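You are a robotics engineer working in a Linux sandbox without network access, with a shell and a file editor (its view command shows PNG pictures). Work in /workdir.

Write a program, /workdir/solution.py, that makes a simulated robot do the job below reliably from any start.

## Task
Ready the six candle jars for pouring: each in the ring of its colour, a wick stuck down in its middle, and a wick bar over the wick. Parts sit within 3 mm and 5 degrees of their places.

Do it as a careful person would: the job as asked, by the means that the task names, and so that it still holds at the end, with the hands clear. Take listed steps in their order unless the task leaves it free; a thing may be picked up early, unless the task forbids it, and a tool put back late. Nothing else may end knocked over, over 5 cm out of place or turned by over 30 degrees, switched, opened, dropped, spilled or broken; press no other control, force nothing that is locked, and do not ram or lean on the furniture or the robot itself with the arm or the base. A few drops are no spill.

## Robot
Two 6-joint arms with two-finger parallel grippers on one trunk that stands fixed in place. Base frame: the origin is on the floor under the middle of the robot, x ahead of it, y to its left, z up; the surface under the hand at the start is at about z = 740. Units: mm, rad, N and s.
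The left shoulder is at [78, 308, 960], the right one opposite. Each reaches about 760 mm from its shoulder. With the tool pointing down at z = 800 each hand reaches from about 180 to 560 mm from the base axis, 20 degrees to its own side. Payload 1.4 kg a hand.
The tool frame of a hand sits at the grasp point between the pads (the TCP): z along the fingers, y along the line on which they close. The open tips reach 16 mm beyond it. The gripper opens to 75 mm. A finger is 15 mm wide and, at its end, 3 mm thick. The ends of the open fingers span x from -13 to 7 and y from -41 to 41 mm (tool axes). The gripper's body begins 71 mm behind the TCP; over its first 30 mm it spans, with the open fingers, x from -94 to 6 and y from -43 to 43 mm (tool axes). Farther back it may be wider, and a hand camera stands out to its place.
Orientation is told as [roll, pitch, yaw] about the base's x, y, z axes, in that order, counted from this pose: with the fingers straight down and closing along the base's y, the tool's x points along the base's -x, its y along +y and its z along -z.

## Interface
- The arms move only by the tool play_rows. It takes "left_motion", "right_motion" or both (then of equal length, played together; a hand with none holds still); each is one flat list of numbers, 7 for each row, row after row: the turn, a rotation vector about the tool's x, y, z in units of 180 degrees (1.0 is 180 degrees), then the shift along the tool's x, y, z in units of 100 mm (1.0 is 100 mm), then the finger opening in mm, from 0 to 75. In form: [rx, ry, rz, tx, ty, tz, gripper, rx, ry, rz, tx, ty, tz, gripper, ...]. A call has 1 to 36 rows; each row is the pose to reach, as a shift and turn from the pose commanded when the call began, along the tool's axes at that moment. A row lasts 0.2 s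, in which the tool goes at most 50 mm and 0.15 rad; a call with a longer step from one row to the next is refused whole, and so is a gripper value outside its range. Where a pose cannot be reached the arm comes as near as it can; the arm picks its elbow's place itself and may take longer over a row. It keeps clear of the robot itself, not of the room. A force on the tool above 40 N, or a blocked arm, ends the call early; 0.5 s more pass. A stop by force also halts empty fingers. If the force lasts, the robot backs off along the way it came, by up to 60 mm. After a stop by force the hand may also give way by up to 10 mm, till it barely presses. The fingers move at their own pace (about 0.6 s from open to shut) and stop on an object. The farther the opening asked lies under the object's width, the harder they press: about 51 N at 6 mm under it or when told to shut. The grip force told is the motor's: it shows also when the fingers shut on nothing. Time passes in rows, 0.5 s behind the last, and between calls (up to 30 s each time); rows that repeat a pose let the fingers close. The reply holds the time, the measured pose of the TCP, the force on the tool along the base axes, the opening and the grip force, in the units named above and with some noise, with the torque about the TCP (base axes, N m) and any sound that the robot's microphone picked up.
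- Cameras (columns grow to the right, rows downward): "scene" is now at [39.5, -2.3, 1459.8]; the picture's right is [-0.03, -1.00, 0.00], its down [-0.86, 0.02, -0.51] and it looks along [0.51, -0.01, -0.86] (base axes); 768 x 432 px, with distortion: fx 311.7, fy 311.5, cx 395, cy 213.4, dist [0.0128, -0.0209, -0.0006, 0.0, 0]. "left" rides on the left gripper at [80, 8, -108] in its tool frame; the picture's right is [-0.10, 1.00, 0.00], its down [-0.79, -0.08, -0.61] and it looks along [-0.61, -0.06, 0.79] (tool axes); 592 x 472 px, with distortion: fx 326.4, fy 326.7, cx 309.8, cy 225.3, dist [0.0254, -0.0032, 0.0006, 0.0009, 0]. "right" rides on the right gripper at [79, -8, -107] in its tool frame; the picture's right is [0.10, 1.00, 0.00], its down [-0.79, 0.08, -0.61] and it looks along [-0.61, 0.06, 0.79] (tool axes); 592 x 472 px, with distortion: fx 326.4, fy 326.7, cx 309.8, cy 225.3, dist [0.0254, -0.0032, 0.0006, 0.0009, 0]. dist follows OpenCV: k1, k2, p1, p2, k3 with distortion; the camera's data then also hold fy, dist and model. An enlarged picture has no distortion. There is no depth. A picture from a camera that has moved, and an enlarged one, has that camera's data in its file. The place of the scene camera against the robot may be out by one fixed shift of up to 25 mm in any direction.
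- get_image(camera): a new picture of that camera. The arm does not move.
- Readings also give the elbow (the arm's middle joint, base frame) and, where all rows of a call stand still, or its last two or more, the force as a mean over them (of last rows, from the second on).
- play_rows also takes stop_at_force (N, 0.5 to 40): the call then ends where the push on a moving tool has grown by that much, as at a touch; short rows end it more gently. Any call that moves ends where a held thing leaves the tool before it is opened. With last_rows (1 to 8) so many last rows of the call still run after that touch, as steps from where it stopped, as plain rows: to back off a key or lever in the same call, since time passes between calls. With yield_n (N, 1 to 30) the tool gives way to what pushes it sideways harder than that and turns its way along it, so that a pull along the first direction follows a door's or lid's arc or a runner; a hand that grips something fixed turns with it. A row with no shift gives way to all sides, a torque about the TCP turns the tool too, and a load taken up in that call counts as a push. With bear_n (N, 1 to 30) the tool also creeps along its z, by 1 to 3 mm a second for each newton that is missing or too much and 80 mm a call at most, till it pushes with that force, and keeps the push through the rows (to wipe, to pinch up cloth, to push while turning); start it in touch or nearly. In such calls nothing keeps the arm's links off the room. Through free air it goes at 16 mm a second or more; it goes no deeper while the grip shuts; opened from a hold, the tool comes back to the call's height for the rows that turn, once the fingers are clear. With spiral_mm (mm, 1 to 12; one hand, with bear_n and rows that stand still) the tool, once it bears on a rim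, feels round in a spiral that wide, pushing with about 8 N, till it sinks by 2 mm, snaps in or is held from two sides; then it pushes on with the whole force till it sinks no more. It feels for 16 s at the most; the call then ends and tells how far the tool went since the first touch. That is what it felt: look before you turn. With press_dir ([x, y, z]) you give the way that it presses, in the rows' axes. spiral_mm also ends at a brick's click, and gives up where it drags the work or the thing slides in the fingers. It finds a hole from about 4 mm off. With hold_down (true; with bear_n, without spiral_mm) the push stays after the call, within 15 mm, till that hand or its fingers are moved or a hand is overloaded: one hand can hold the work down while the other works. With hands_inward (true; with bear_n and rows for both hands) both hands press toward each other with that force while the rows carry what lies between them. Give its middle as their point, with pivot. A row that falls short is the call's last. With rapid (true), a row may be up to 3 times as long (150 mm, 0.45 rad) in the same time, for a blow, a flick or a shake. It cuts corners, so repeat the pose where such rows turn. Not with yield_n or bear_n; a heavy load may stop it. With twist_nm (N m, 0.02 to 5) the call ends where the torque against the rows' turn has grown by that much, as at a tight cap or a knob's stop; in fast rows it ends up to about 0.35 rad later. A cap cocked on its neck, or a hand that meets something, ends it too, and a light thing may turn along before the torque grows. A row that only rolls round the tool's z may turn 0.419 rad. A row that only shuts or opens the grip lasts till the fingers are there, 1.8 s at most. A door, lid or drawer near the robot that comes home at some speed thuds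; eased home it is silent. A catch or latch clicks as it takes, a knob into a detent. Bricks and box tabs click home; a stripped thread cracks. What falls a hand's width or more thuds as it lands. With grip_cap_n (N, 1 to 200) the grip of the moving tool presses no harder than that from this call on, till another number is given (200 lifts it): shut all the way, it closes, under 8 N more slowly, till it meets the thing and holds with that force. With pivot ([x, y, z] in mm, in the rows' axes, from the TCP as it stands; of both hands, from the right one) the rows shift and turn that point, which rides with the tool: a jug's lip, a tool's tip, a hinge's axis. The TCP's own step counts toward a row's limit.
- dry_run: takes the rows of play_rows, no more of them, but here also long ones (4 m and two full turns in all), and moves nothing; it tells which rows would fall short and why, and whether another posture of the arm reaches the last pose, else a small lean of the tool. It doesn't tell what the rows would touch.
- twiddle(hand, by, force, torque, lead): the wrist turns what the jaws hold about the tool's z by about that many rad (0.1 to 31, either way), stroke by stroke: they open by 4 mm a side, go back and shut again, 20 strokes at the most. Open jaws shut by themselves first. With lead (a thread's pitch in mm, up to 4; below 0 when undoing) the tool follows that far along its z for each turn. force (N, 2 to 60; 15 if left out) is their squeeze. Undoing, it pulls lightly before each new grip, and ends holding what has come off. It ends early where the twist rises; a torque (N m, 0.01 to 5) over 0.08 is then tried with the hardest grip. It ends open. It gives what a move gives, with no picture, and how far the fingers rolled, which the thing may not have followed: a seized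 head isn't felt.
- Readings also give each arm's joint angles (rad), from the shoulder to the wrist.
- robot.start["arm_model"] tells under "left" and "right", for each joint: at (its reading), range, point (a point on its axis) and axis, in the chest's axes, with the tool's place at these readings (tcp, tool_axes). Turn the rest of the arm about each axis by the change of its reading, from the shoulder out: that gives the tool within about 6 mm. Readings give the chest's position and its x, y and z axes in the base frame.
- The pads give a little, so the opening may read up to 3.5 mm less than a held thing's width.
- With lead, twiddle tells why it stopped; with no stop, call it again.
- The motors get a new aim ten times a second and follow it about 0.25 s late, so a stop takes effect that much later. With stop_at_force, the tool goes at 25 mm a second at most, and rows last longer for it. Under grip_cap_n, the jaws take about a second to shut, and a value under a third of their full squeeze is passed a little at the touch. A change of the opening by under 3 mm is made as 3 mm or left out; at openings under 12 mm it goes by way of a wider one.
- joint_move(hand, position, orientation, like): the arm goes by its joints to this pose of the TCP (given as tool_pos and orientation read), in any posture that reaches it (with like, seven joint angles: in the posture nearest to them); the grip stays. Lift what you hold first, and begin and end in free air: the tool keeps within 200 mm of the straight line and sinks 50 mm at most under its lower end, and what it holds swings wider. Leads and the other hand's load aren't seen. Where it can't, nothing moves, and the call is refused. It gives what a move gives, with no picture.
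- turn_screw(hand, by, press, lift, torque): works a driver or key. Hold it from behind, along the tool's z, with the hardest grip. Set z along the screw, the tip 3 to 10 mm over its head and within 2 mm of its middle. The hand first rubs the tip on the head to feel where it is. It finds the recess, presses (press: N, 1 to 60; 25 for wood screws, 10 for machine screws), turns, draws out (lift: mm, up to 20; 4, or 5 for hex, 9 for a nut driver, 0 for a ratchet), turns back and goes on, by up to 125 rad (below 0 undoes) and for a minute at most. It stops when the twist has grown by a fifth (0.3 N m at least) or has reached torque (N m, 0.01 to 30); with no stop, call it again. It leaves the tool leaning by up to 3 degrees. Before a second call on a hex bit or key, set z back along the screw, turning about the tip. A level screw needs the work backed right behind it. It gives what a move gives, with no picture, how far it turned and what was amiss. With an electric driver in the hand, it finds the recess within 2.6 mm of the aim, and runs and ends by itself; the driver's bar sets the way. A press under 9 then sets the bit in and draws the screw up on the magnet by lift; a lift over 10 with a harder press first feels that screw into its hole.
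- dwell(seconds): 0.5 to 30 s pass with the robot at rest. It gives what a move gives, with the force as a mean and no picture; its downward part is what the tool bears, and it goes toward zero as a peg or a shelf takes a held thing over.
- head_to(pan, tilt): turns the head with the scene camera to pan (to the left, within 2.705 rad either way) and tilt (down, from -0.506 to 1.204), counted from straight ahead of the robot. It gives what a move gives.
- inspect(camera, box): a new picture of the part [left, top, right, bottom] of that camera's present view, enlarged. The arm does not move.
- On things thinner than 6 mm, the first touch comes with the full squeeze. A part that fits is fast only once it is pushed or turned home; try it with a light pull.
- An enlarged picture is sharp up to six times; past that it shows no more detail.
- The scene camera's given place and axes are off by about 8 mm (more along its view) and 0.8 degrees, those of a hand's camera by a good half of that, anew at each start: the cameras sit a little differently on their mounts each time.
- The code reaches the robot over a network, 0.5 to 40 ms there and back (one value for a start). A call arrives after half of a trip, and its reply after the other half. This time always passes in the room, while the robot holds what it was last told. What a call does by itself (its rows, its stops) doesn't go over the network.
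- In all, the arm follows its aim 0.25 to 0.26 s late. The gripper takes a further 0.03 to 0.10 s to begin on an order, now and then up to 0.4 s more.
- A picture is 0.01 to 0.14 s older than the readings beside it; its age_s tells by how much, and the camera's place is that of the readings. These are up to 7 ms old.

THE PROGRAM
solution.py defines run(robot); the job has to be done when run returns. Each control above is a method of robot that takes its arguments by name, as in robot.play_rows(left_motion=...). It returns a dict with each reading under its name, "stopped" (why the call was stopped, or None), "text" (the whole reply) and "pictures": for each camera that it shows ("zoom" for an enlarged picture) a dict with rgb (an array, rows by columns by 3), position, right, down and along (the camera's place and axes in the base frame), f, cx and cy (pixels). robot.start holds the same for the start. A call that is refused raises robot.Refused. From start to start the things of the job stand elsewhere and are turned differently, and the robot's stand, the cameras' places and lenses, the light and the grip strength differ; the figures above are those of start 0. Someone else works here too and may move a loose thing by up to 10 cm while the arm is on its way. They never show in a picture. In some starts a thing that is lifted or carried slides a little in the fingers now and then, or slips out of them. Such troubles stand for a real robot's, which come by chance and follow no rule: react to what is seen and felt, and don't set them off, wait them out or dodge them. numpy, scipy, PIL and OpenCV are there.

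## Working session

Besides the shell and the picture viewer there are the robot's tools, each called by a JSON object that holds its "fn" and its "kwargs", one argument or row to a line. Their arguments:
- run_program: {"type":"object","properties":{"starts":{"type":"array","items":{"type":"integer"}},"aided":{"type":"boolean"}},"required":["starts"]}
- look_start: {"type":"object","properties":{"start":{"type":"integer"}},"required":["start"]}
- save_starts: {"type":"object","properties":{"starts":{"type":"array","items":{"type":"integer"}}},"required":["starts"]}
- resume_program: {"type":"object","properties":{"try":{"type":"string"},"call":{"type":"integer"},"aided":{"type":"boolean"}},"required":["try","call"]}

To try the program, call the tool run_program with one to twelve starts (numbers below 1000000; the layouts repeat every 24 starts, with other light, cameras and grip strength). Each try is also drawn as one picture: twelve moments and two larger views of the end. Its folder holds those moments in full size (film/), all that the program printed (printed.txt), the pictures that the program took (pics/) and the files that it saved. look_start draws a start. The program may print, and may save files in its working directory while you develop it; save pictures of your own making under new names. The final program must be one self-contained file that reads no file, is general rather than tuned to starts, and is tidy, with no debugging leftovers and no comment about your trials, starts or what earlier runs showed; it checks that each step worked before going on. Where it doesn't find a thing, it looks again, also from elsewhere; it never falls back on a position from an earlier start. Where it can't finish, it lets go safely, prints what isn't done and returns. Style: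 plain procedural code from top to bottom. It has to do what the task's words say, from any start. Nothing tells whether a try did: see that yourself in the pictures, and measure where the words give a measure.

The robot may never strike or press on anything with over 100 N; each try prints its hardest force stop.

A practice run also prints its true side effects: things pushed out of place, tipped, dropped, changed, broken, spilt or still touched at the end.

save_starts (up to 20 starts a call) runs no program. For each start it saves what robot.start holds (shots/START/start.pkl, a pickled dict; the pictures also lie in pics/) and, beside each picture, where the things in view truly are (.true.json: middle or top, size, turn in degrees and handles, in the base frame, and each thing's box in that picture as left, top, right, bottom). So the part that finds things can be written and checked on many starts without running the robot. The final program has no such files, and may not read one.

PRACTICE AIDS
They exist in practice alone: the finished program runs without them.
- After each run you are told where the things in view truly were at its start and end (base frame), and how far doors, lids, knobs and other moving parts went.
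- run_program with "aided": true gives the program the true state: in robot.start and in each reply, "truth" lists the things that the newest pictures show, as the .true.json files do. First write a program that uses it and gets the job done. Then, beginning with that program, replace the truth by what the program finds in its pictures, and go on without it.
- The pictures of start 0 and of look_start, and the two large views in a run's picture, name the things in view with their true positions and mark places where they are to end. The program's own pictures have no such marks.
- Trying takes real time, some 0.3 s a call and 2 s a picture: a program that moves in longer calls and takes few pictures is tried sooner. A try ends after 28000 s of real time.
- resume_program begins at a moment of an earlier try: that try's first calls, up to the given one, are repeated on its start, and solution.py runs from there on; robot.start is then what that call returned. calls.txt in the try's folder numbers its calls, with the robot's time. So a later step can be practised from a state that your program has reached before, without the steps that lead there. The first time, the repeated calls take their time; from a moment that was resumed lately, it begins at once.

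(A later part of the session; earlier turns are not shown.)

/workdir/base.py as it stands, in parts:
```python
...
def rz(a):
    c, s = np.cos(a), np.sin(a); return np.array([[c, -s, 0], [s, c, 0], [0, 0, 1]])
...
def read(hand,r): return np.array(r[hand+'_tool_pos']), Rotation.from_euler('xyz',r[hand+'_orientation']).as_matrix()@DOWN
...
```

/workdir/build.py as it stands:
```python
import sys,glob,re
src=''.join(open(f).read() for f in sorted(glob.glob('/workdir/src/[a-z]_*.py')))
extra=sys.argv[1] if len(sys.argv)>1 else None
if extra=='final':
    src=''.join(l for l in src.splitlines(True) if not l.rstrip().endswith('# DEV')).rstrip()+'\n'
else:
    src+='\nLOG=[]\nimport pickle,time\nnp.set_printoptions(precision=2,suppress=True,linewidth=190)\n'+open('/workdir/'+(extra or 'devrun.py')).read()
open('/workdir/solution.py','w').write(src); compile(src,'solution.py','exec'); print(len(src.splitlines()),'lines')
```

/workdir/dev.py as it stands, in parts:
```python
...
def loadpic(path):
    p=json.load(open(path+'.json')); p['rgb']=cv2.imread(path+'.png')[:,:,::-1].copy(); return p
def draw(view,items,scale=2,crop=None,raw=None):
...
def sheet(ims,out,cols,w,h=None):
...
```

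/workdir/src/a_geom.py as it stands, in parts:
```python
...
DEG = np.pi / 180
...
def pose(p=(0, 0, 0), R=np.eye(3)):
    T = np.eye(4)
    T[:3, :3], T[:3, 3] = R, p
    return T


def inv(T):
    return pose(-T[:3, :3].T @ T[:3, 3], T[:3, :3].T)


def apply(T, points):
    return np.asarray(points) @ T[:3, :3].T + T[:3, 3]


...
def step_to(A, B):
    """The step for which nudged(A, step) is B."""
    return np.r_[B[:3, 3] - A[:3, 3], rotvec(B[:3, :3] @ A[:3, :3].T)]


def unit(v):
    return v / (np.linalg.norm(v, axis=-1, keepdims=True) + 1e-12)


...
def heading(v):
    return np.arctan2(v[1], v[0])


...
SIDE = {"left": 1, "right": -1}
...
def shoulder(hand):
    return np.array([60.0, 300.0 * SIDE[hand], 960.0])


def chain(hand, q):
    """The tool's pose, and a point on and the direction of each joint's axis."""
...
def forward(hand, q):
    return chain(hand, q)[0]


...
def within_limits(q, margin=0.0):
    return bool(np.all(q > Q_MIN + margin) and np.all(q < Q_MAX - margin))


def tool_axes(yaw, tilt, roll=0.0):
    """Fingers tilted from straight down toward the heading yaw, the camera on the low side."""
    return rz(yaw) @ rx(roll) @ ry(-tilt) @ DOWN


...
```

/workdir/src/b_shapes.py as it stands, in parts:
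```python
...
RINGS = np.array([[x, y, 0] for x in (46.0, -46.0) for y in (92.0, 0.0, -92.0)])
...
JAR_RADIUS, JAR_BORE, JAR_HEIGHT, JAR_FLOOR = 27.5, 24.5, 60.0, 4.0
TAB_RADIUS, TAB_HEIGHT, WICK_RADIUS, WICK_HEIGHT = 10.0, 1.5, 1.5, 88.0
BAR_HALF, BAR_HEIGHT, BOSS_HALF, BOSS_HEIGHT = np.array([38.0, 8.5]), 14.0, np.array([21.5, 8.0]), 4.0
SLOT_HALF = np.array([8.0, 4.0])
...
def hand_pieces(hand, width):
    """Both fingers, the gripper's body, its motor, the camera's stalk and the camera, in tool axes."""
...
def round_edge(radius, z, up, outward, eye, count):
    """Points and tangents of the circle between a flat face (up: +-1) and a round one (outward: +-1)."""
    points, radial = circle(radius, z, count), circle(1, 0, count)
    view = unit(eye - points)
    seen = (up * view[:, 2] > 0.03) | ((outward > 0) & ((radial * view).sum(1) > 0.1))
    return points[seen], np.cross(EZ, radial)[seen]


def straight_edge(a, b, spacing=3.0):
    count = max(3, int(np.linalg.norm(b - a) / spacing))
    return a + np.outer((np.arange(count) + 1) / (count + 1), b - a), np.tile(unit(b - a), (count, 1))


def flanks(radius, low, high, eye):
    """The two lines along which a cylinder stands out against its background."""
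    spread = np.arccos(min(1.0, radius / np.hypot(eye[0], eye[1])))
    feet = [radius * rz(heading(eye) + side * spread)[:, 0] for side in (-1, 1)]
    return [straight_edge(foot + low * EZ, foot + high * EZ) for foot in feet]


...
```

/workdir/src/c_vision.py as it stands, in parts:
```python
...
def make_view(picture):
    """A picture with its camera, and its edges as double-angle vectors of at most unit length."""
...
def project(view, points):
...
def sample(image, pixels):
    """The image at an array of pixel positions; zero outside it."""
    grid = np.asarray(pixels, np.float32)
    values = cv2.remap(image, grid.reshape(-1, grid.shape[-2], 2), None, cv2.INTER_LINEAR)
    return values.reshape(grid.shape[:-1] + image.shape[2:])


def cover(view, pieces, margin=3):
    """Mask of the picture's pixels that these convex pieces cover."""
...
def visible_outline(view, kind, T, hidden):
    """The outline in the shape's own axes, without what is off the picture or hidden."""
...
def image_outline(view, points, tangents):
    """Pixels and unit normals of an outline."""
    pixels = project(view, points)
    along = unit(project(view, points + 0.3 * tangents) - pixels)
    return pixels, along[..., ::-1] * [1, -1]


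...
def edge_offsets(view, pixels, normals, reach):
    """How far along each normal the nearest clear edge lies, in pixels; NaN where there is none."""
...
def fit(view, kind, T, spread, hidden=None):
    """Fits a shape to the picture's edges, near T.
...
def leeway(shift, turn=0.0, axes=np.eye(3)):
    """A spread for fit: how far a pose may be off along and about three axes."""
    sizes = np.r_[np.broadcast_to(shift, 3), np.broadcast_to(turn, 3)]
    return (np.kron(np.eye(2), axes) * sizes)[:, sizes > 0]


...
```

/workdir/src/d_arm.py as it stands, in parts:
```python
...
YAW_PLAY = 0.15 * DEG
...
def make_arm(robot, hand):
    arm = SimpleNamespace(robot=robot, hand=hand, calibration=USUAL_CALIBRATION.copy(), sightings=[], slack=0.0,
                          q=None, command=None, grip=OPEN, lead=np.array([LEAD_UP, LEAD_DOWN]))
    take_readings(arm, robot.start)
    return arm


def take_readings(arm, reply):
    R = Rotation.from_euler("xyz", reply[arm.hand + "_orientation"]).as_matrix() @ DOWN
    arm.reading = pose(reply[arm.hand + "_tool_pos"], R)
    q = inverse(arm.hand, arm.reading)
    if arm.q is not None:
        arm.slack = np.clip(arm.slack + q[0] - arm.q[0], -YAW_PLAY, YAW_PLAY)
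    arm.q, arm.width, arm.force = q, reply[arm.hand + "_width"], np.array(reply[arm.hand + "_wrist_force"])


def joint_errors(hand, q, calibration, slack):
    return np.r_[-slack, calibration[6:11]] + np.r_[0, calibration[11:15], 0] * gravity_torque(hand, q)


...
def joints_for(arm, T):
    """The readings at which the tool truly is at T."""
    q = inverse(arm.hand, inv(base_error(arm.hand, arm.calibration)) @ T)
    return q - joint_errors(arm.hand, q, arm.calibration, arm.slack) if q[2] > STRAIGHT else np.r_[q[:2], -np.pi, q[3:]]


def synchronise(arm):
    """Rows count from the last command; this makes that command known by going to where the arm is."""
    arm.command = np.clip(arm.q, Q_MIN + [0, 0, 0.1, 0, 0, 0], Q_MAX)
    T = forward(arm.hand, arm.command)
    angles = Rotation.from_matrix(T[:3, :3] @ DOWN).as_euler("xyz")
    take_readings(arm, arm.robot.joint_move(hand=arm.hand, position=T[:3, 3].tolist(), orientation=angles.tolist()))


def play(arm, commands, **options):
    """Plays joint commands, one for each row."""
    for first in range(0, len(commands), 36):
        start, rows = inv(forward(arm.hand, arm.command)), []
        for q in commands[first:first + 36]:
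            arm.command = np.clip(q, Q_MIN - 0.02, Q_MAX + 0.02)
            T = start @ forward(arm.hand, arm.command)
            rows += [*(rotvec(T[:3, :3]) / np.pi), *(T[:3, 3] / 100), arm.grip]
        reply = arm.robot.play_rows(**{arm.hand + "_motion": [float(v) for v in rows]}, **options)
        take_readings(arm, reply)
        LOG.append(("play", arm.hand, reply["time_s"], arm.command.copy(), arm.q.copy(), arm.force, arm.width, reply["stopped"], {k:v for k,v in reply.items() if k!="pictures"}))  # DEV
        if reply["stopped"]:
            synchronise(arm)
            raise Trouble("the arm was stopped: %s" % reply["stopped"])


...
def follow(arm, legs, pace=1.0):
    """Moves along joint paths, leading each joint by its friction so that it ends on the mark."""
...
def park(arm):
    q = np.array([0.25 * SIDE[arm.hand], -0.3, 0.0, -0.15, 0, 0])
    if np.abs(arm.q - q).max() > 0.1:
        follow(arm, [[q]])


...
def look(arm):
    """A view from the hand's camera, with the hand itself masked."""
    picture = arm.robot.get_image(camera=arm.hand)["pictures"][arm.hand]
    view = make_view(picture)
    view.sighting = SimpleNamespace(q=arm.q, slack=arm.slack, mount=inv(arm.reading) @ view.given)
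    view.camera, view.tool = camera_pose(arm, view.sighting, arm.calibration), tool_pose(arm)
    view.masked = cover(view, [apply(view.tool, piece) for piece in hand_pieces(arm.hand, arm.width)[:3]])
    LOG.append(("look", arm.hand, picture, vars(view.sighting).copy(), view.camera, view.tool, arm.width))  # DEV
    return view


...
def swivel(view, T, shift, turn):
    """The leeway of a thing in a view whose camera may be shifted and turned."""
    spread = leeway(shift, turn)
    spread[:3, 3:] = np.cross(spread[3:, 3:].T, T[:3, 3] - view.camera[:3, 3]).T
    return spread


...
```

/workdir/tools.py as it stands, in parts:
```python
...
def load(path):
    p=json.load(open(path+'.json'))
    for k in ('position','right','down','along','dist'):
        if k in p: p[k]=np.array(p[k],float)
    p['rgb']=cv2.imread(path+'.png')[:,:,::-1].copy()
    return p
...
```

```bash
cd /workdir && python3 - <<'EOF'
s=open('src/d_arm.py').read()
i=s.index('def take_readings'); j=s.index('def joint_errors')
s=s[:i]+'''def take_readings(arm, reply):
    """The joint angles are told coarsely; the finely told place of the tool sharpens them."""
    a, side = reply[arm.hand + "_joint angles"], SIDE[arm.hand]
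    q = np.array([-side * a[0], a[1], a[3] - np.pi / 2, a[4] - np.pi / 2, side * (a[5] - np.pi / 2), side * a[6]])
    T, origins, axes = chain(arm.hand, q)
    q += np.linalg.pinv(np.cross(axes, T[:3, 3] - origins).T) @ (reply[arm.hand + "_tool_pos"] - T[:3, 3])
    if arm.q is not None:
        arm.slack = np.clip(arm.slack + q[0] - arm.q[0], -YAW_PLAY, YAW_PLAY)
    arm.q, arm.width, arm.force = q, reply[arm.hand + "_width"], np.array(reply[arm.hand + "_wrist_force"])


'''+s[j:]
s=s.replace('inv(arm.reading) @ view.given','inv(forward(arm.hand, arm.q)) @ view.given')
open('src/d_arm.py','w').write(s)
EOF
cat > exp6.py <<'EOF'
def run(robot):
    a=make_arm(robot,'right'); synchronise(a); b=make_arm(robot,'left'); synchronise(b); park(b)
    rng=np.random.default_rng(int(robot.start['left_tool_pos'][0])); out=[]
    KIN=np.array([4,14,9,6,7,6])*1e-3; bias=np.array([0,1,-4,1,0,0])*1e-3
    for place in range(4):
        while True:
            p=np.array([rng.choice([479,571]),rng.uniform(-200,0),890.])
            R=tool_axes(heading(p-shoulder('right')),35*DEG) if place%2 else tool_axes(np.pi/2,35*DEG,rng.uniform(0,8)*DEG)
            q0=joints_for(a,pose(p,R))
            if within_limits(q0): break
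        synchronise(a); follow(a,[[q0]])
        for rep in range(10):
          for m in 'ABCDEF':
            J=[3,4]; goal=a.q.copy(); d=rng.uniform(3,10,2)*1e-3*np.sign(q0[J]-a.q[J]+rng.normal(0,.006,2)); goal[J]+=d
            s=np.zeros(6); s[J]=np.sign(d); c0=a.command.copy(); end=goal+bias+s*KIN; away=goal+bias-s*(KIN+.014); mid=goal+bias
            rows={'A':[end],'B':list(np.linspace(c0,end,4)[1:]),'C':[away,end],'D':[(c0+away)/2,away,(away+end)/2,end],
                  'E':[mid+s*k*1e-3 for k in (20,-15,11,-8,5,-2,0)],'F':[mid+s*k*1e-3 for k in (-20,8,0)]}[m]
            q1=a.q.copy(); play(a,rows); out.append((place,m,d,a.q-goal,forward('right',a.q)[:3,3]-forward('right',goal)[:3,3]))
    pickle.dump(out,open('log.pkl','wb'))
EOF
python3 build.py exp6.py
```

```text
666 lines
```

{"fn": "run_program", "kwargs": {
  "starts": [0,1]
}}

```text
start 0: the program ran to its end; ended at 310 s after 251 calls; force stops 0; side effects: none; picture: runs/014_start0/film.png
truly, at the start (base frame, mm): candle jar middle [517.0, 211.0, 770.0], turned -45.0 degrees; tabbed wick middle [377.0, -306.0, 789.0], turned -108.0 degrees; wick bar middle [559.0, -293.0, 747.0], turned 13.0 degrees; candle jar middle [303.0, -108.0, 770.0], turned 122.0 degrees; tabbed wick middle [359.0, -363.0, 789.0], turned -108.0 degrees; wick bar middle [562.0, -372.0, 747.0], turned 5.0 degrees; candle jar middle [685.0, 166.0, 770.0], turned -120.0 degrees; tabbed wick middle [340.0, -420.0, 789.0], turned -108.0 degrees; wick bar middle [663.0, -318.0, 747.0], turned -85.0 degrees; candle jar middle [578.0, 342.0, 770.0], turned -28.0 degrees; tabbed wick middle [434.0, -324.0, 789.0], turned -108.0 degrees; wick bar middle [560.0, -430.0, 747.0], turned 10.0 degrees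; candle jar middle [350.0, 404.0, 770.0], turned -88.0 degrees; tabbed wick middle [416.0, -381.0, 789.0], turned -108.0 degrees; wick bar middle [656.0, -503.0, 747.0], turned -13.0 degrees; candle jar middle [402.0, 80.0, 770.0], turned 150.0 degrees
truly, at the end (base frame, mm): candle jar middle [517.0, 211.0, 770.0], turned -45.0 degrees; tabbed wick middle [377.0, -306.0, 789.0], turned -108.0 degrees; wick bar middle [559.0, -293.0, 747.0], turned 13.0 degrees; candle jar middle [303.0, -108.0, 770.0], turned 122.0 degrees; tabbed wick middle [359.0, -363.0, 789.0], turned -108.0 degrees; wick bar middle [562.0, -372.0, 747.0], turned 5.0 degrees; candle jar middle [685.0, 166.0, 770.0], turned -120.0 degrees; tabbed wick middle [340.0, -420.0, 789.0], turned -108.0 degrees; wick bar middle [663.0, -318.0, 747.0], turned -85.0 degrees; candle jar middle [578.0, 342.0, 770.0], turned -28.0 degrees; tabbed wick middle [434.0, -324.0, 789.0], turned -108.0 degrees; wick bar middle [560.0, -430.0, 747.0], turned 10.0 degrees; candle jar middle [350.0, 404.0, 770.0], turned -88.0 degrees; tabbed wick middle [416.0, -381.0, 789.0], turned -108.0 degrees; wick bar middle [656.0, -503.0, 747.0], turned -13.0 degrees; candle jar middle [402.0, 80.0, 770.0], turned 150.0 degrees

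start 1: the program ran to its end; ended at 309 s after 251 calls; force stops 0; side effects: none; picture: runs/014_start1/film.png
truly, at the start (base frame, mm): candle jar middle [377.0, 417.0, 770.0], turned 139.0 degrees; tabbed wick middle [415.0, -225.0, 789.0], turned -104.0 degrees; wick bar middle [698.0, -96.0, 747.0], turned 92.0 degrees; candle jar middle [529.0, 289.0, 770.0], turned -10.0 degrees; tabbed wick middle [400.0, -284.0, 789.0], turned -104.0 degrees; wick bar middle [657.0, -237.0, 747.0], turned 137.0 degrees; candle jar middle [614.0, 201.0, 770.0], turned -56.0 degrees; tabbed wick middle [386.0, -342.0, 789.0], turned -104.0 degrees; wick bar middle [589.0, -311.0, 747.0], turned -9.0 degrees; candle jar middle [500.0, 462.0, 770.0], turned 94.0 degrees; tabbed wick middle [473.0, -240.0, 789.0], turned -104.0 degrees; wick bar middle [707.0, -319.0, 747.0], turned -27.0 degrees; candle jar middle [623.0, 329.0, 770.0], turned 147.0 degrees; tabbed wick middle [458.0, -298.0, 789.0], turned -104.0 degrees; wick bar middle [571.0, -372.0, 747.0], turned 30.0 degrees; candle jar middle [312.0, 291.0, 770.0], turned -55.0 degrees
truly, at the end (base frame, mm): candle jar middle [377.0, 417.0, 770.0], turned 139.0 degrees; tabbed wick middle [415.0, -225.0, 789.0], turned -104.0 degrees; wick bar middle [698.0, -96.0, 747.0], turned 92.0 degrees; candle jar middle [529.0, 289.0, 770.0], turned -10.0 degrees; tabbed wick middle [400.0, -284.0, 789.0], turned -104.0 degrees; wick bar middle [657.0, -237.0, 747.0], turned 137.0 degrees; candle jar middle [614.0, 201.0, 770.0], turned -56.0 degrees; tabbed wick middle [386.0, -342.0, 789.0], turned -104.0 degrees; wick bar middle [589.0, -311.0, 747.0], turned -9.0 degrees; candle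 jar middle [500.0, 462.0, 770.0], turned 94.0 degrees; tabbed wick middle [473.0, -240.0, 789.0], turned -104.0 degrees; wick bar middle [707.0, -319.0, 747.0], turned -27.0 degrees; candle jar middle [623.0, 329.0, 770.0], turned 147.0 degrees; tabbed wick middle [458.0, -298.0, 789.0], turned -104.0 degrees; wick bar middle [571.0, -372.0, 747.0], turned 30.0 degrees; candle jar middle [312.0, 291.0, 770.0], turned -55.0 degrees
```

```bash
cd /workdir && cat > t5.py <<'EOF'
from dev import *
np.set_printoptions(precision=1)
for run in sys.argv[1:]:
    O=pickle.load(open('runs/'+run+'/log.pkl','rb'))
    for m in 'ABCDEF':
        R=[o for o in O if o[1]==m]; e=np.array([o[3] for o in R])*1e3; s=np.sign([o[2] for o in R]); pl=np.array([o[0] for o in R])
        res=[]
        for k in (0,1):
            A=np.c_[s[:,k],np.eye(4)[pl]]; x=np.linalg.lstsq(A,e[:,3+k],rcond=None)[0]; res.append('over %.1f bias %s res %.1f'%(x[0],x[1:],np.std(e[:,3+k]-A@x)))
        print(run,m,*res,'others',np.sqrt((e[:,[0,1,2,5]]**2).mean(0)),'tcp',np.sqrt(np.mean([o[4]**2 for o in R],0)))
EOF
python3 t5.py 014_start0 014_start1
```

```text
014_start0 A over 0.1 bias [ 0.5 -0.1 -3.1  2.5] res 3.9 over -0.2 bias [ 0.   0.  -0.9  1.1] res 2.7 others [1.2 0.8 0.9 1. ] tcp [0.9 0.6 0.4]
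014_start0 B over 0.5 bias [-1.   1.2 -0.9  2.9] res 4.5 over -1.3 bias [-0.   0.2 -1.2  0.5] res 2.3 others [1.1 0.7 1.7 0.8] tcp [0.9 0.5 0.5]
014_start0 C over -0.6 bias [-0.2  1.1  3.6  4.1] res 4.4 over 0.3 bias [ 1.1  1.2 -0.6  0.4] res 2.1 others [1.4 0.8 1.8 0.9] tcp [1.  0.7 0.6]
014_start0 D over -0.4 bias [2.6 1.6 2.  2.2] res 3.0 over 0.3 bias [-0.4  0.6 -1.2  0.1] res 2.8 others [1.2 0.8 1.3 0.7] tcp [0.8 0.5 0.5]
014_start0 E over 0.0 bias [1.2 1.8 1.9 3.2] res 2.8 over -0.0 bias [-1.2 -0.4 -1.   0.2] res 1.2 others [1.3 0.7 2.  0.7] tcp [0.7 0.5 0.6]
014_start0 F over -0.8 bias [1.2 1.6 0.5 2. ] res 3.5 over -0.9 bias [-0.5  1.9 -1.2  0.1] res 2.0 others [1.1 0.6 1.2 0.4] tcp [0.7 0.6 0.4]
014_start1 A over -0.9 bias [-0.8  1.   1.4  0.2] res 3.7 over -0.3 bias [-2.8 -1.7 -1.7 -0.1] res 2.4 others [1.1 0.7 3.5 0.9] tcp [0.8 0.5 0.9]
014_start1 B over 0.2 bias [-2.3  0.2 -0.4 -1.9] res 4.3 over -0.4 bias [-2.2 -0.7 -2.1  0.1] res 2.6 others [1.4 0.7 3.2 0.7] tcp [0.9 0.7 1.1]
014_start1 C over 0.3 bias [ 1.8  2.2  0.2 -0.3] res 5.0 over 0.5 bias [-1.9 -0.5 -0.8 -1.3] res 2.5 others [1.6 0.9 4.7 1.2] tcp [1.  0.9 1.1]
014_start1 D over -0.6 bias [ 2.2 -0.   0.6  0.7] res 4.6 over -0.6 bias [-2.3 -0.8 -1.8 -2.4] res 2.0 others [1.2 0.7 4.1 0.9] tcp [1.  0.7 1.1]
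014_start1 E over -0.5 bias [ 1.9  2.3 -0.2  3.5] res 3.7 over -0.3 bias [-0.8  0.1 -1.3 -1.1] res 1.2 others [1.1 1.1 5.7 1. ] tcp [0.8 0.5 1.3]
014_start1 F over -1.1 bias [-1.2  2.6 -0.1  0.1] res 4.4 over -3.0 bias [-1.8  0.4  0.5  0.7] res 2.0 others [1.5 1.  5.1 1. ] tcp [1.  1.  1.3]
```

```bash
cd /workdir
cat > t6.py <<'EOF'
from dev import *
ims=[]
for run in ('011_start0','012_start1','012_start2','012_start13'):
    L=pickle.load(open(f'runs/{run}/log.pkl','rb'))
    ims.append([x[1]['rgb'][:,:,::-1] for x in L if x[0]=='scene'][0])
L=pickle.load(open(f'runs/012_start1/log.pkl','rb'))
ims+=[x[1]['rgb'][:,:,::-1] for x in L if x[0]=='zoom']
sheet(ims,'v/a.png',3,660,375)
EOF
python3 t6.py
```

```text
(no output)
```

View /workdir/v/a.png

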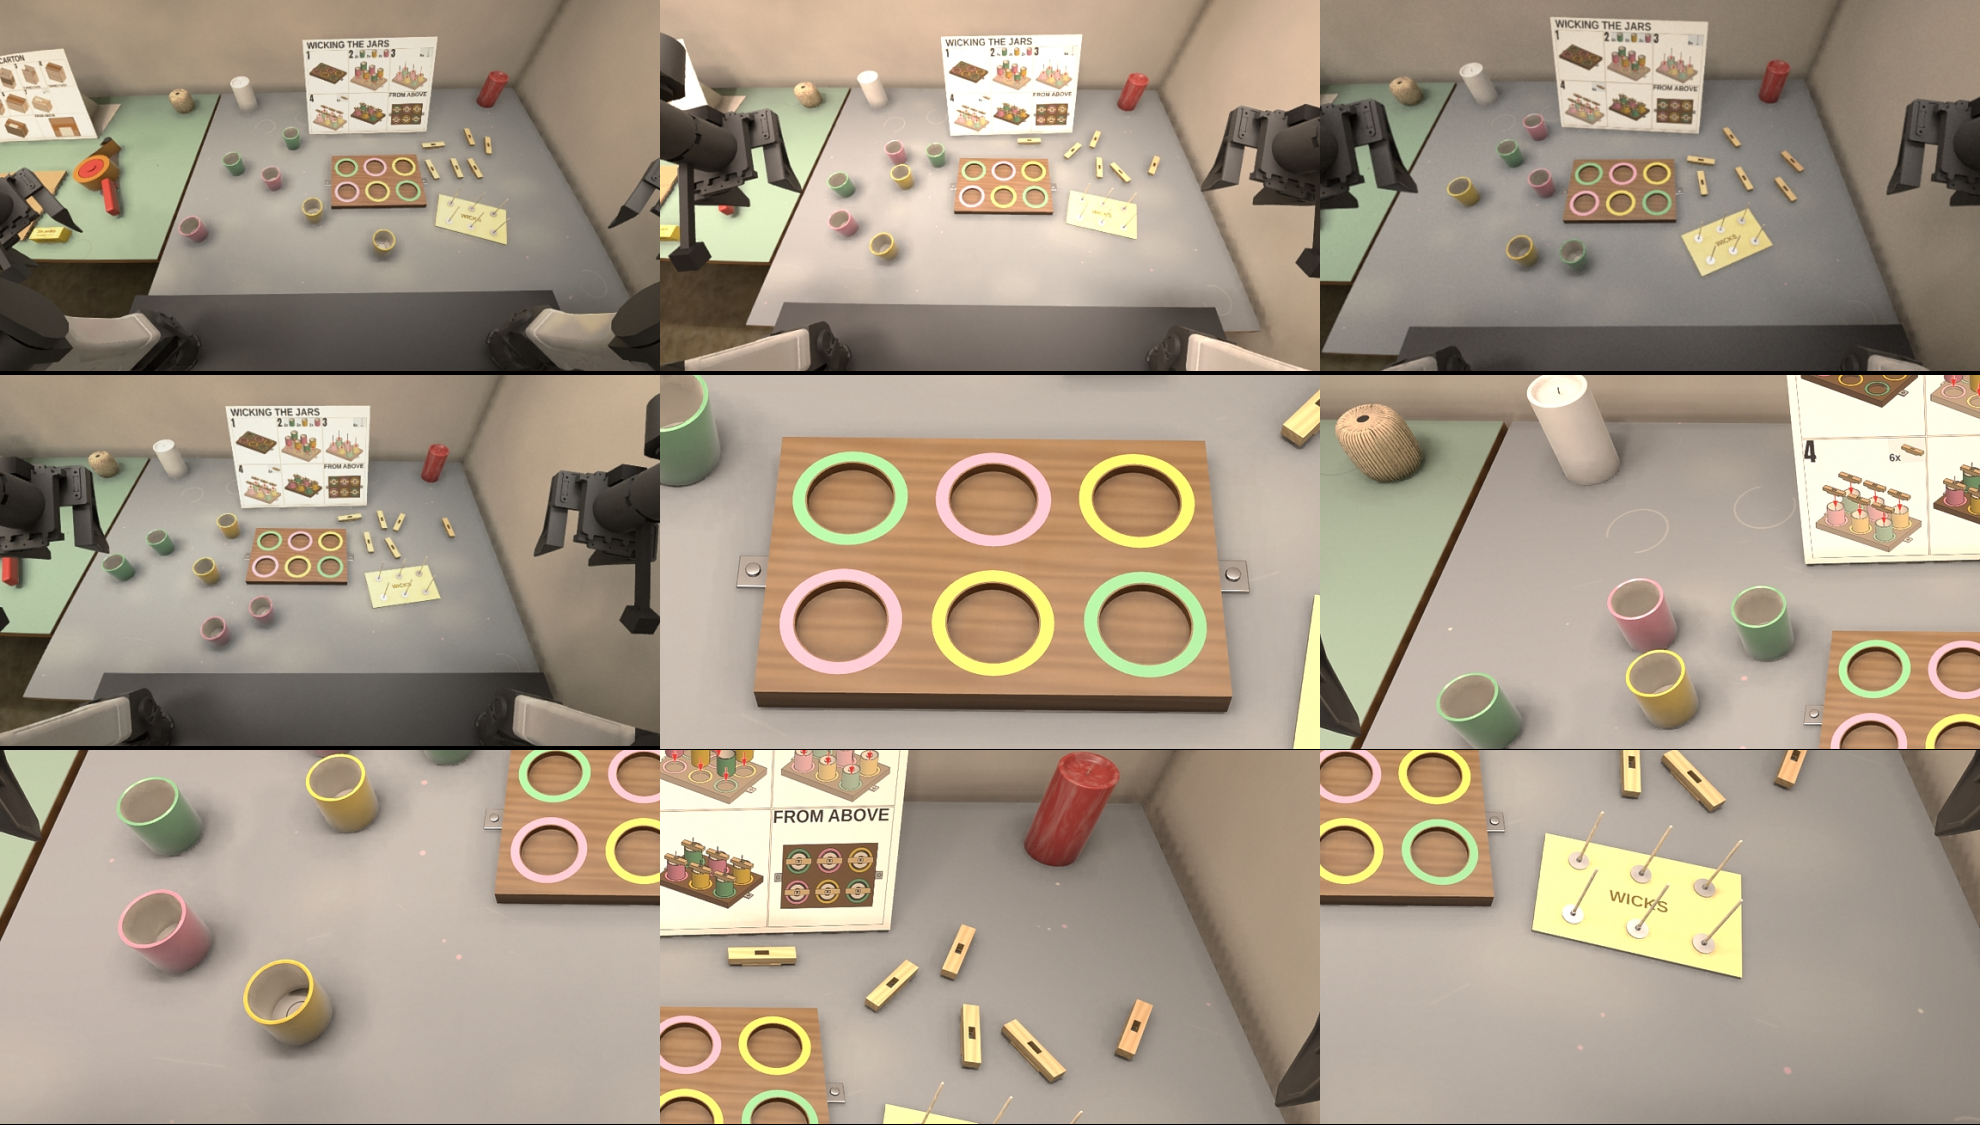

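```bash
cd /workdir && cat > t7.py <<'EOF'
from dev import *
import base
from scipy.optimize import minimize
G=globals()
def setp(**k): G.update(k)
def score(view,kind,T,hid=None):
    l,t=visible_outline(view,kind,T,view.masked)
    px,n=image_outline(view,apply(T,l),t@T[:3,:3].T); o=edge_offsets(view,px,n,3)
    # outward sign and scale in mm
    return l,px,n,o
def swivel_fit(v,B):
    f=fit(v,'board',B,swivel(v,B,12.,1*DEG)); f=fit(v,'board',f.pose,swivel(v,B,12.,1*DEG)); v.camera=B@inv(f.pose)@v.camera; return f
def profile(v,T,fn,vals,name):
    # mean oriented gradient as one size is varied
    out=[]
    for s in vals:
        l,t=fn(s,apply(inv(T),v.camera[:3,3])); px,n=image_outline(v,apply(T,l),t@T[:3,:3].T)
        out.append(np.median(np.linalg.norm(sample(v.rgb,px+n*.5)-sample(v.rgb,px-n*.5),axis=1)))
    out=np.array(out); pk=[(round(float(vals[i]),2),int(out[i])) for i in range(1,len(out)-1) if out[i]>out[i-1] and out[i]>=out[i+1] and out[i]>.2*out.max()]
    print(name,pk)
P=lambda n:make_view(loadpic('runs/004_start0/pics/00%d_zoom'%n))
B=pose([524,-113,760]); v=P(6); g=v.camera.copy(); f=swivel_fit(v,B); corr=inv(g)@v.camera; print(f.support,step_to(g,v.camera))
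def far(e,sign=1):
    def fn(s,eye):
        l,t=e(s,eye); k=sign*(l[:,:2]@unit(eye[:2]))<-.6*np.hypot(l[:,0],l[:,1]); return l[k],t[k]
    return fn
for r in (1,4):
    T=B@pose(RINGS[r])
    profile(v,T,lambda s,e:round_edge(s,0,1,-1,e,64),np.arange(26,40,.05),'ring r')
    profile(v,T,far(lambda s,e:round_edge(29,s,1,-1,e,64)),np.arange(-16,2,.1),'pocket z')
profile(v,B,lambda s,e:straight_edge(np.array([s,-120,0]),np.array([s,120,0])),np.r_[np.arange(-105,-85,.1),np.arange(85,105,.1)],'board x')
profile(v,B,lambda s,e:straight_edge(np.array([-80,s,0]),np.array([80,s,0])),np.r_[np.arange(-155,-130,.1),np.arange(130,155,.1)],'board y')
profile(v,B,lambda s,e:straight_edge(np.array([-95,-120,s]),np.array([-95,120,s])),np.arange(-30,4,.1),'board z')
ims=[]
v=P(9); v.camera=v.camera@corr; f=fit(v,'jar',pose([303,-108,740]),leeway((6,6,0))); T=f.pose; print(T[:3,3],f.support); ims.append(draw(v,[('jar',T)],2,30))
profile(v,T,lambda s,e:round_edge(s,60,1,-1,e,64),np.arange(22,30,.05),'rim r')
profile(v,T,far(lambda s,e:round_edge(24.5,s,1,-1,e,64)),np.arange(-4,14,.1),'floor z')
profile(v,T,far(lambda s,e:round_edge(27.5,s,1,-1,e,64),-1),np.arange(-6,6,.1),'foot z')
v=P(8); v.camera=v.camera@corr; it=[]
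for x,y,a in ((559,-293,13),(562,-372,5),(663,-318,-85),(560,-430,10),(656,-503,-13)):
    f=fit(v,'bar',pose([x,y,740],rz(a*DEG)),leeway((5,5,0),(0,0,.05))); T=f.pose; print(T[:3,3]-[x,y,740],heading(T[:,0])/DEG-a,f.support); it.append(('bar',T))
    profile(v,T,lambda s,e:straight_edge(np.array([s,-3,14]),np.array([s,3,14]),.5),np.arange(-42,42,.1),'bar x')
    profile(v,T,lambda s,e:straight_edge(np.array([-6,s,14]),np.array([6,s,14]),.5),np.arange(-12,12,.1),'bar y')
ims.append(draw(v,it,2,20))
v=P(7); v.camera=v.camera@corr; it=[]
for x,y in ((377,-306),(359,-363),(340,-420),(434,-324),(416,-381)):
    f=fit(v,'wick',pose([x,y,745]),leeway((5,5,0))); T=f.pose; print(T[:3,3]-[x,y,745],f.support); it.append(('wick',T))
    profile(v,T,lambda s,e:round_edge(s,.75,1,-1,e,64),np.arange(1,14,.05),'tab r')
    profile(v,T,lambda s,e:[np.vstack(k) for k in zip(*flanks(s,20,80,e))],np.arange(.5,4,.05),'shaft r')
ims.append(draw(v,it,2,20))
sheet(ims,'v/a.png',3,660,560)
EOF
python3 t7.py
```

```text
0.9722222222222222 [ -2.88  -7.85 -20.91   0.02  -0.01  -0.01]
ring r [(27.85, 51), (28.0, 51), (28.8, 63), (28.9, 64), (29.0, 63), (37.05, 62)]
pocket z [(-9.6, 40), (-1.3, 63), (-1.0, 63), (-0.7, 62), (-0.5, 63), (-0.3, 64), (-0.0, 65)]
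ring r [(27.8, 45), (28.85, 66), (28.95, 66), (37.05, 66)]
pocket z [(-10.1, 42), (-9.8, 44), (-1.9, 60), (-0.8, 63), (-0.4, 69), (-0.0, 66)]
board x [(-95.3, 58), (95.0, 18)]
board y [(-142.8, 2), (-139.9, 11), (140.0, 12), (143.1, 2), (143.4, 2), (143.9, 2), (144.6, 2), (145.3, 2), (148.2, 2), (148.5, 2)]
board z [(-23.1, 27), (-21.8, 19), (-20.3, 32), (-0.4, 58)]
[ 305.71 -110.75  740.  ] 0.4533333333333333
rim r [(24.6, 20), (24.7, 19), (24.9, 15), (25.2, 23), (25.45, 13), (27.4, 11), (27.75, 25), (27.95, 18), (28.05, 18), (28.3, 22)]
floor z [(6.3, 12)]
foot z [(-0.5, 4), (0.2, 5), (0.6, 5), (0.9, 5), (1.3, 5), (1.5, 5), (2.0, 6), (2.3, 6), (2.6, 6), (3.0, 6), (3.6, 5), (3.8, 5)]
[ 3.79 -3.08  0.  ] -0.5081649666511776 0.8290598290598291
bar x [(-38.0, 87), (-8.1, 100), (8.1, 100), (37.8, 48)]
bar y [(-8.4, 45), (-3.7, 88), (3.3, 108), (8.4, 88)]
[ 4.04 -3.11  0.  ] 0.37360654339616506 0.8461538461538461
bar x [(-37.9, 82), (-8.1, 99), (8.1, 101), (37.9, 48)]
bar y [(-8.4, 47), (-3.7, 82), (3.3, 109), (8.3, 64)]
[ 3.97 -3.03  0.  ] -0.0824226123858125 0.9316239316239316
bar x [(-38.0, 62), (-8.2, 102), (8.1, 87), (37.7, 48)]
bar y [(-8.7, 79), (-3.7, 109), (3.4, 94), (8.5, 53)]
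[ 4.19 -3.09  0.  ] 0.18345277155848194 0.8461538461538461
bar x [(-37.9, 81), (-8.2, 93), (8.0, 97), (37.8, 43)]
bar y [(-8.4, 42), (-3.7, 79), (3.2, 101), (8.3, 69)]
[ 4.23 -2.29  0.  ] -0.5453435213310609 0.811965811965812
bar x [(-38.0, 69), (-8.1, 85), (8.0, 77), (37.7, 41)]
bar y [(-8.3, 46), (-3.7, 79), (3.3, 97), (8.3, 63)]
[ 4.62 -2.96  0.  ] 0.9642857142857143
tab r [(2.55, 64), (2.7, 67), (9.9, 28)]
shaft r [(1.4, 61)]
[ 3.87 -3.09  0.  ] 0.9404761904761905
tab r [(1.45, 14), (2.65, 57), (9.95, 22), (10.05, 21)]
shaft r [(1.35, 48)]
[ 4.16 -3.21  0.  ] 0.9642857142857143
tab r [(1.3, 10), (1.55, 9), (2.65, 47), (9.8, 23), (10.55, 11)]
shaft r [(1.3, 36)]
[ 4.82 -3.69  0.  ] 0.9404761904761905
tab r [(2.7, 45), (9.95, 24), (10.1, 23)]
shaft r [(1.5, 15)]
[ 4.08 -3.83  0.  ] 0.9642857142857143
tab r [(2.7, 40), (9.95, 27)]
shaft r [(0.95, 6), (1.5, 18)]
```

View /workdir/v/a.png

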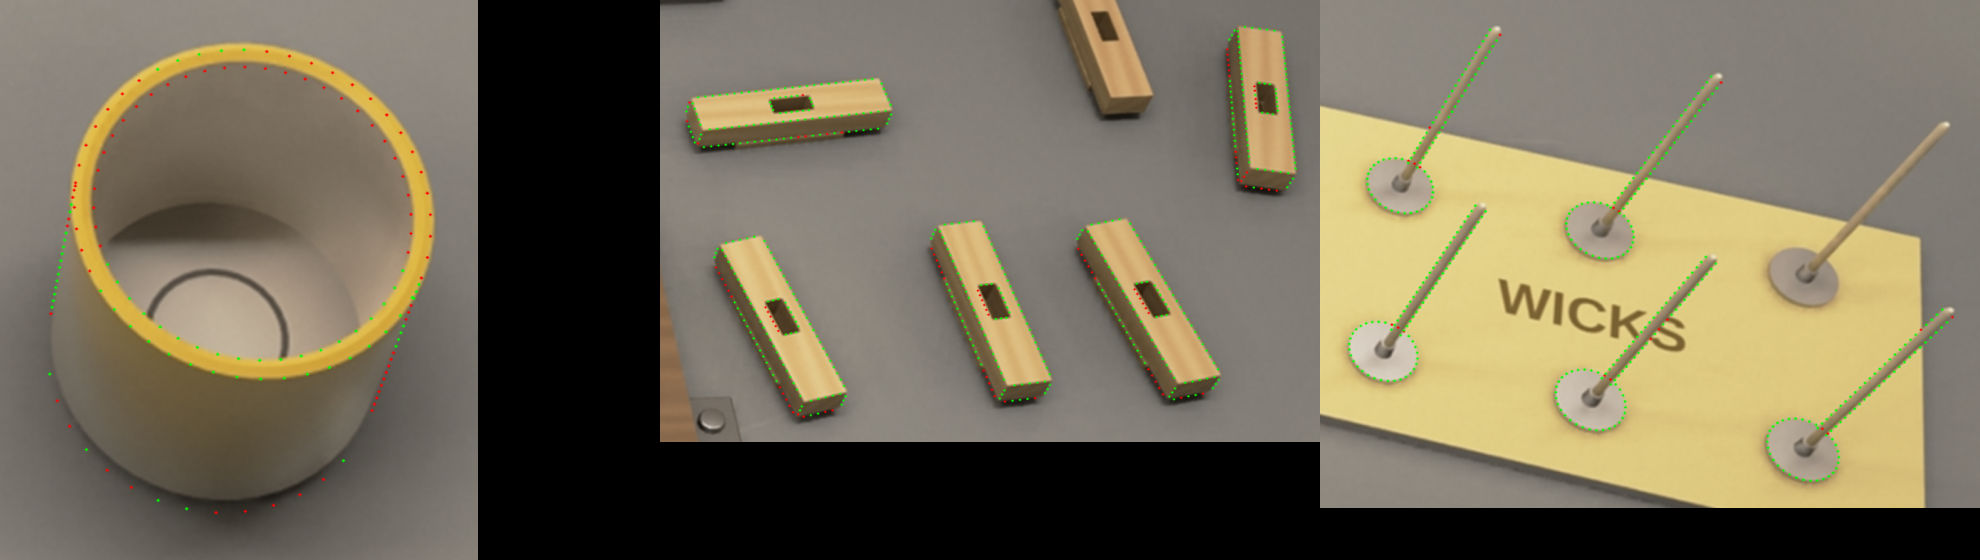

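```bash
cd /workdir && sed -i 's/^JAR_RADIUS, JAR_BORE, JAR_HEIGHT, JAR_FLOOR = .*/JAR_RADIUS, JAR_BORE, JAR_HEIGHT, JAR_FLOOR = 28.0, 25.0, 60.0, 4.0/; s/^SLOT_HALF = .*/SLOT_HALF = np.array([8.0, 3.5])/; s/= 10.0, 1.5, 1.5, 88.0/= 10.0, 1.5, 1.4, 88.0/' src/b_shapes.py && cat > t8.py <<'EOF'
exec(open('t7.py').read().split("for r in (1,4)")[0].replace('524,-113','520,-110'))
ims=[]
v=P(9); v.camera=v.camera@corr; f=fit(v,'jar',pose([303,-108,740]),leeway((3,3,0))); T=f.pose; print(T[:3,3],f.support); ims.append(draw(v,[('jar',T)],2,30))
profile(v,T,lambda s,e:round_edge(s,60,1,-1,e,64),np.arange(22,30,.05),'rim r')
profile(v,T,far(lambda s,e:round_edge(25,s,1,-1,e,64)),np.arange(-4,14,.1),'floor z')
profile(v,T,far(lambda s,e:round_edge(28,s,1,-1,e,64),-1),np.arange(-6,8,.1),'foot z')
profile(v,T,lambda s,e:[np.vstack(k) for k in zip(*flanks(s,10,50,e))],np.arange(25,31,.05),'flank r')
v=make_view(loadpic('runs/007_start0/pics/032_zoom')); B=pose([663,-318,740],rz(-85*DEG))
f=fit(v,'bar',B,swivel(v,B,8.,3*DEG)); f=fit(v,'bar',f.pose,swivel(v,B,8.,3*DEG)); T=f.pose; print(step_to(B,T),f.support); ims.append(draw(v,[('bar',T)],3,30))
for y in (-8.5,-7.5,-6.5): 
  profile(v,T,lambda s,e:straight_edge(np.array([-15,y,s]),np.array([15,y,s]),.5),np.arange(-4,16,.1),'boss z')
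  profile(v,T,lambda s,e:straight_edge(np.array([s,y,.5]),np.array([s,y,2.5]),.3),np.r_[np.arange(-26,-18,.1),np.arange(18,26,.1)],'boss x')
v=make_view(loadpic('runs/007_start0/pics/026_zoom')); ims.append(cv2.resize(v.rgb[0:200,0:200,::-1].astype(np.uint8),None,fx=3,fy=3,interpolation=cv2.INTER_CUBIC))
L=pickle.load(open('runs/011_start0/log.pkl','rb')); k=0
for x in L:
    if x[0]=='look' and x[1]=='left' and k<3:
        v=make_view(x[2]); v.camera=x[4]
        for J in ([402+5,80-4,740],[303+5,-108-4,740]):
            J=pose(J); px=project(v,J[:3,3])
            if 40<px[0]<550 and 30<px[1]<200 and np.linalg.norm(J[:3,3]-v.camera[:3,3])<260 and k<3:
                f=fit(v,'jar',J,leeway((5,5,3))); T=f.pose; print(T[:3,3],f.support); ims.append(draw(v,[('jar',T)],4,15)); k+=1
sheet(ims,'v/a.png',3,660,560)
EOF
python3 t8.py
```

```text
0.9756944444444444 [ -6.85  -4.84 -20.9    0.02  -0.01  -0.01]
[ 302.29 -107.78  740.  ] 0.7133333333333334
rim r [(24.95, 38), (28.0, 42)]
floor z [(3.6, 11), (3.8, 10), (4.0, 10)]
foot z [(-0.4, 4), (-0.1, 4), (0.9, 5), (1.8, 5), (2.1, 5), (2.3, 6), (3.3, 5), (3.5, 5), (3.7, 5), (5.7, 21), (5.9, 20), (6.1, 21), (7.1, 13)]
flank r [(25.4, 3), (25.65, 3), (26.05, 2), (26.35, 2), (26.65, 2), (27.2, 7), (27.35, 7)]
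[13.04 -0.11 -8.4   0.05 -0.   -0.07] 0.9724770642201835
boss z [(0.3, 17), (1.0, 13), (3.1, 15), (3.7, 12), (4.2, 42), (4.8, 12), (13.9, 33)]
boss x [(-22.0, 40), (-21.5, 9), (22.0, 23)]
boss z [(-0.3, 17), (0.4, 13), (2.5, 15), (3.1, 12), (3.6, 43), (4.2, 12), (13.4, 33)]
boss x [(-22.2, 51), (22.2, 30)]
boss z [(-0.9, 17), (-0.2, 14), (1.9, 15), (2.5, 13), (3.0, 43), (3.6, 12), (12.8, 33), (15.5, 60)]
boss x [(-22.3, 54), (22.4, 33)]
```

View /workdir/v/a.png

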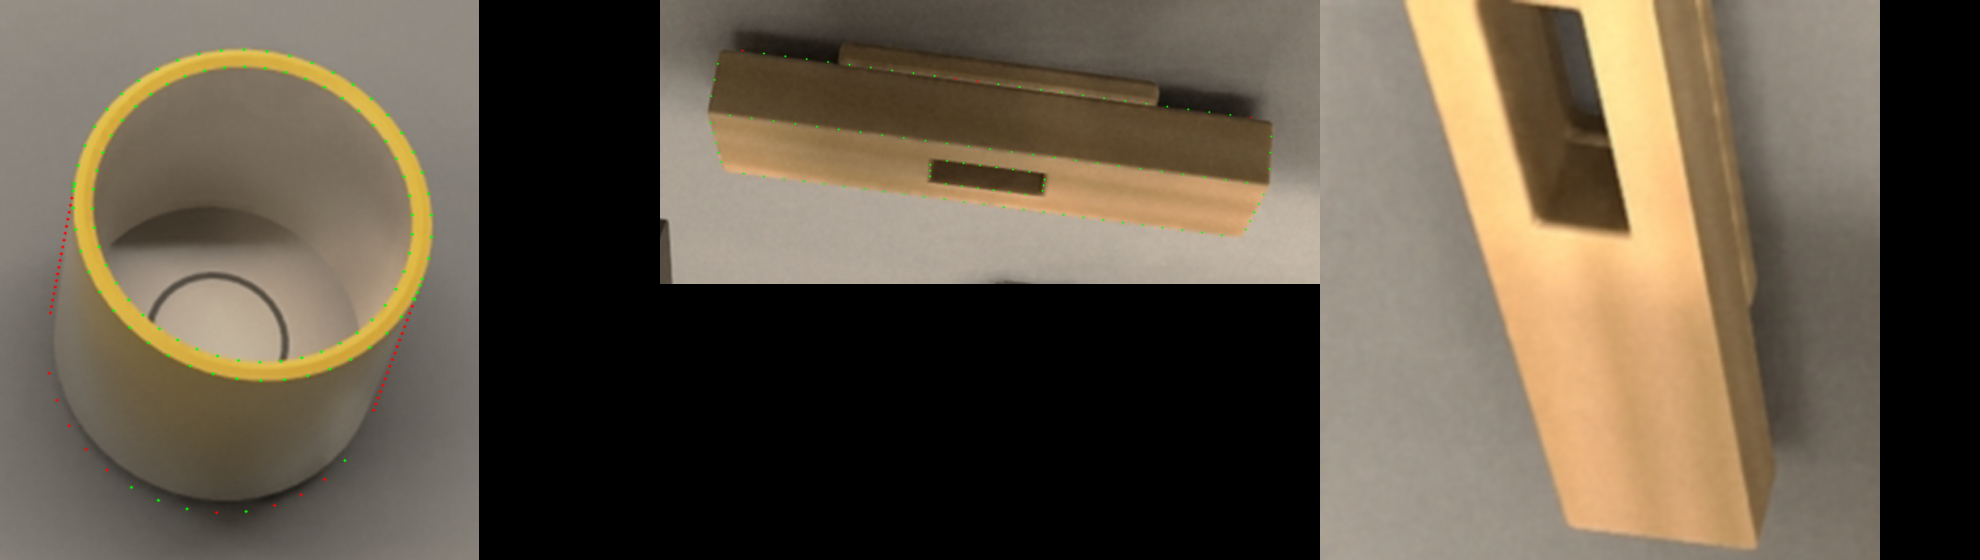

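```bash
cd /workdir && sed -i 's/np.array(\[21.5, 8.0\]), 4.0/np.array([22.0, 8.5]), 4.0/' src/b_shapes.py && cat > t8.py <<'EOF'
exec(open('t7.py').read().split("for r in (1,4)")[0].replace('524,-113','520,-110'))
import base
ims=[]; C=[]
L=pickle.load(open('runs/006_start24/log.pkl','rb'))
for h,r in L:
    if h=='scene': continue
    v=make_view(r['pictures'][h]); v.masked=cover(v,[apply(pose(*base.read(h,r)),p) for p in hand_pieces(h,75)[:3]],6)
    ok=[J for J in ([402,80,740],[303,-108,740]) if np.linalg.norm(J-v.camera[:3,3])<240 and 60<project(v,np.array(J)+[0,0,30])[0]<530 and 50<project(v,np.array(J)+[0,0,30])[1]<200]
    if not ok: continue
    f=fit(v,'board',B,swivel(v,B,8.,3*DEG)); v.camera=B@inv(f.pose)@v.camera
    for J in ok:
        f=fit(v,'jar',pose(J),leeway((2,2,0))); T=f.pose; print(T[:3,3],f.support,v.camera[:3,3]-J); ims.append(draw(v,[('jar',T)],5,10))
        for z in (6,18,30,42,54): profile(v,T,lambda s,e:[np.vstack(k) for k in zip(*flanks(s,z-5,z+5,e))],np.arange(24,30,.1),'flank r%d'%z)
        profile(v,T,far(lambda s,e:round_edge(s,0,1,-1,e,64),-1),np.arange(22,30,.1),'foot r')
    if len(ims)>2: break
sheet(ims[:3],'v/a.png',3,660,660)
EOF
python3 t8.py
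```

```text
0.9756944444444444 [ -6.85  -4.84 -20.9    0.02  -0.01  -0.01]Traceback (most recent call last):
  File "/workdir/t8.py", line 16, in <module>
    sheet(ims[:3],'v/a.png',3,660,660)
    ~~~~~^^^^^^^^^^^^^^^^^^^^^^^^^^^^^
  File "/workdir/dev.py", line 30, in sheet
    cv2.imwrite(out,np.vstack([np.hstack(cells[i:i+cols]) for i in range(0,len(cells),cols)]))
                    ~~~~~~~~~^^^^^^^^^^^^^^^^^^^^^^^^^^^^^^^^^^^^^^^^^^^^^^^^^^^^^^^^^^^^^^^^
    return _nx.concatenate(arrs, 0, dtype=dtype, casting=casting)
           ~~~~~~~~~~~~~~~^^^^^^^^^^^^^^^^^^^^^^^^^^^^^^^^^^^^^^^
ValueError: need at least one array to concatenate
```

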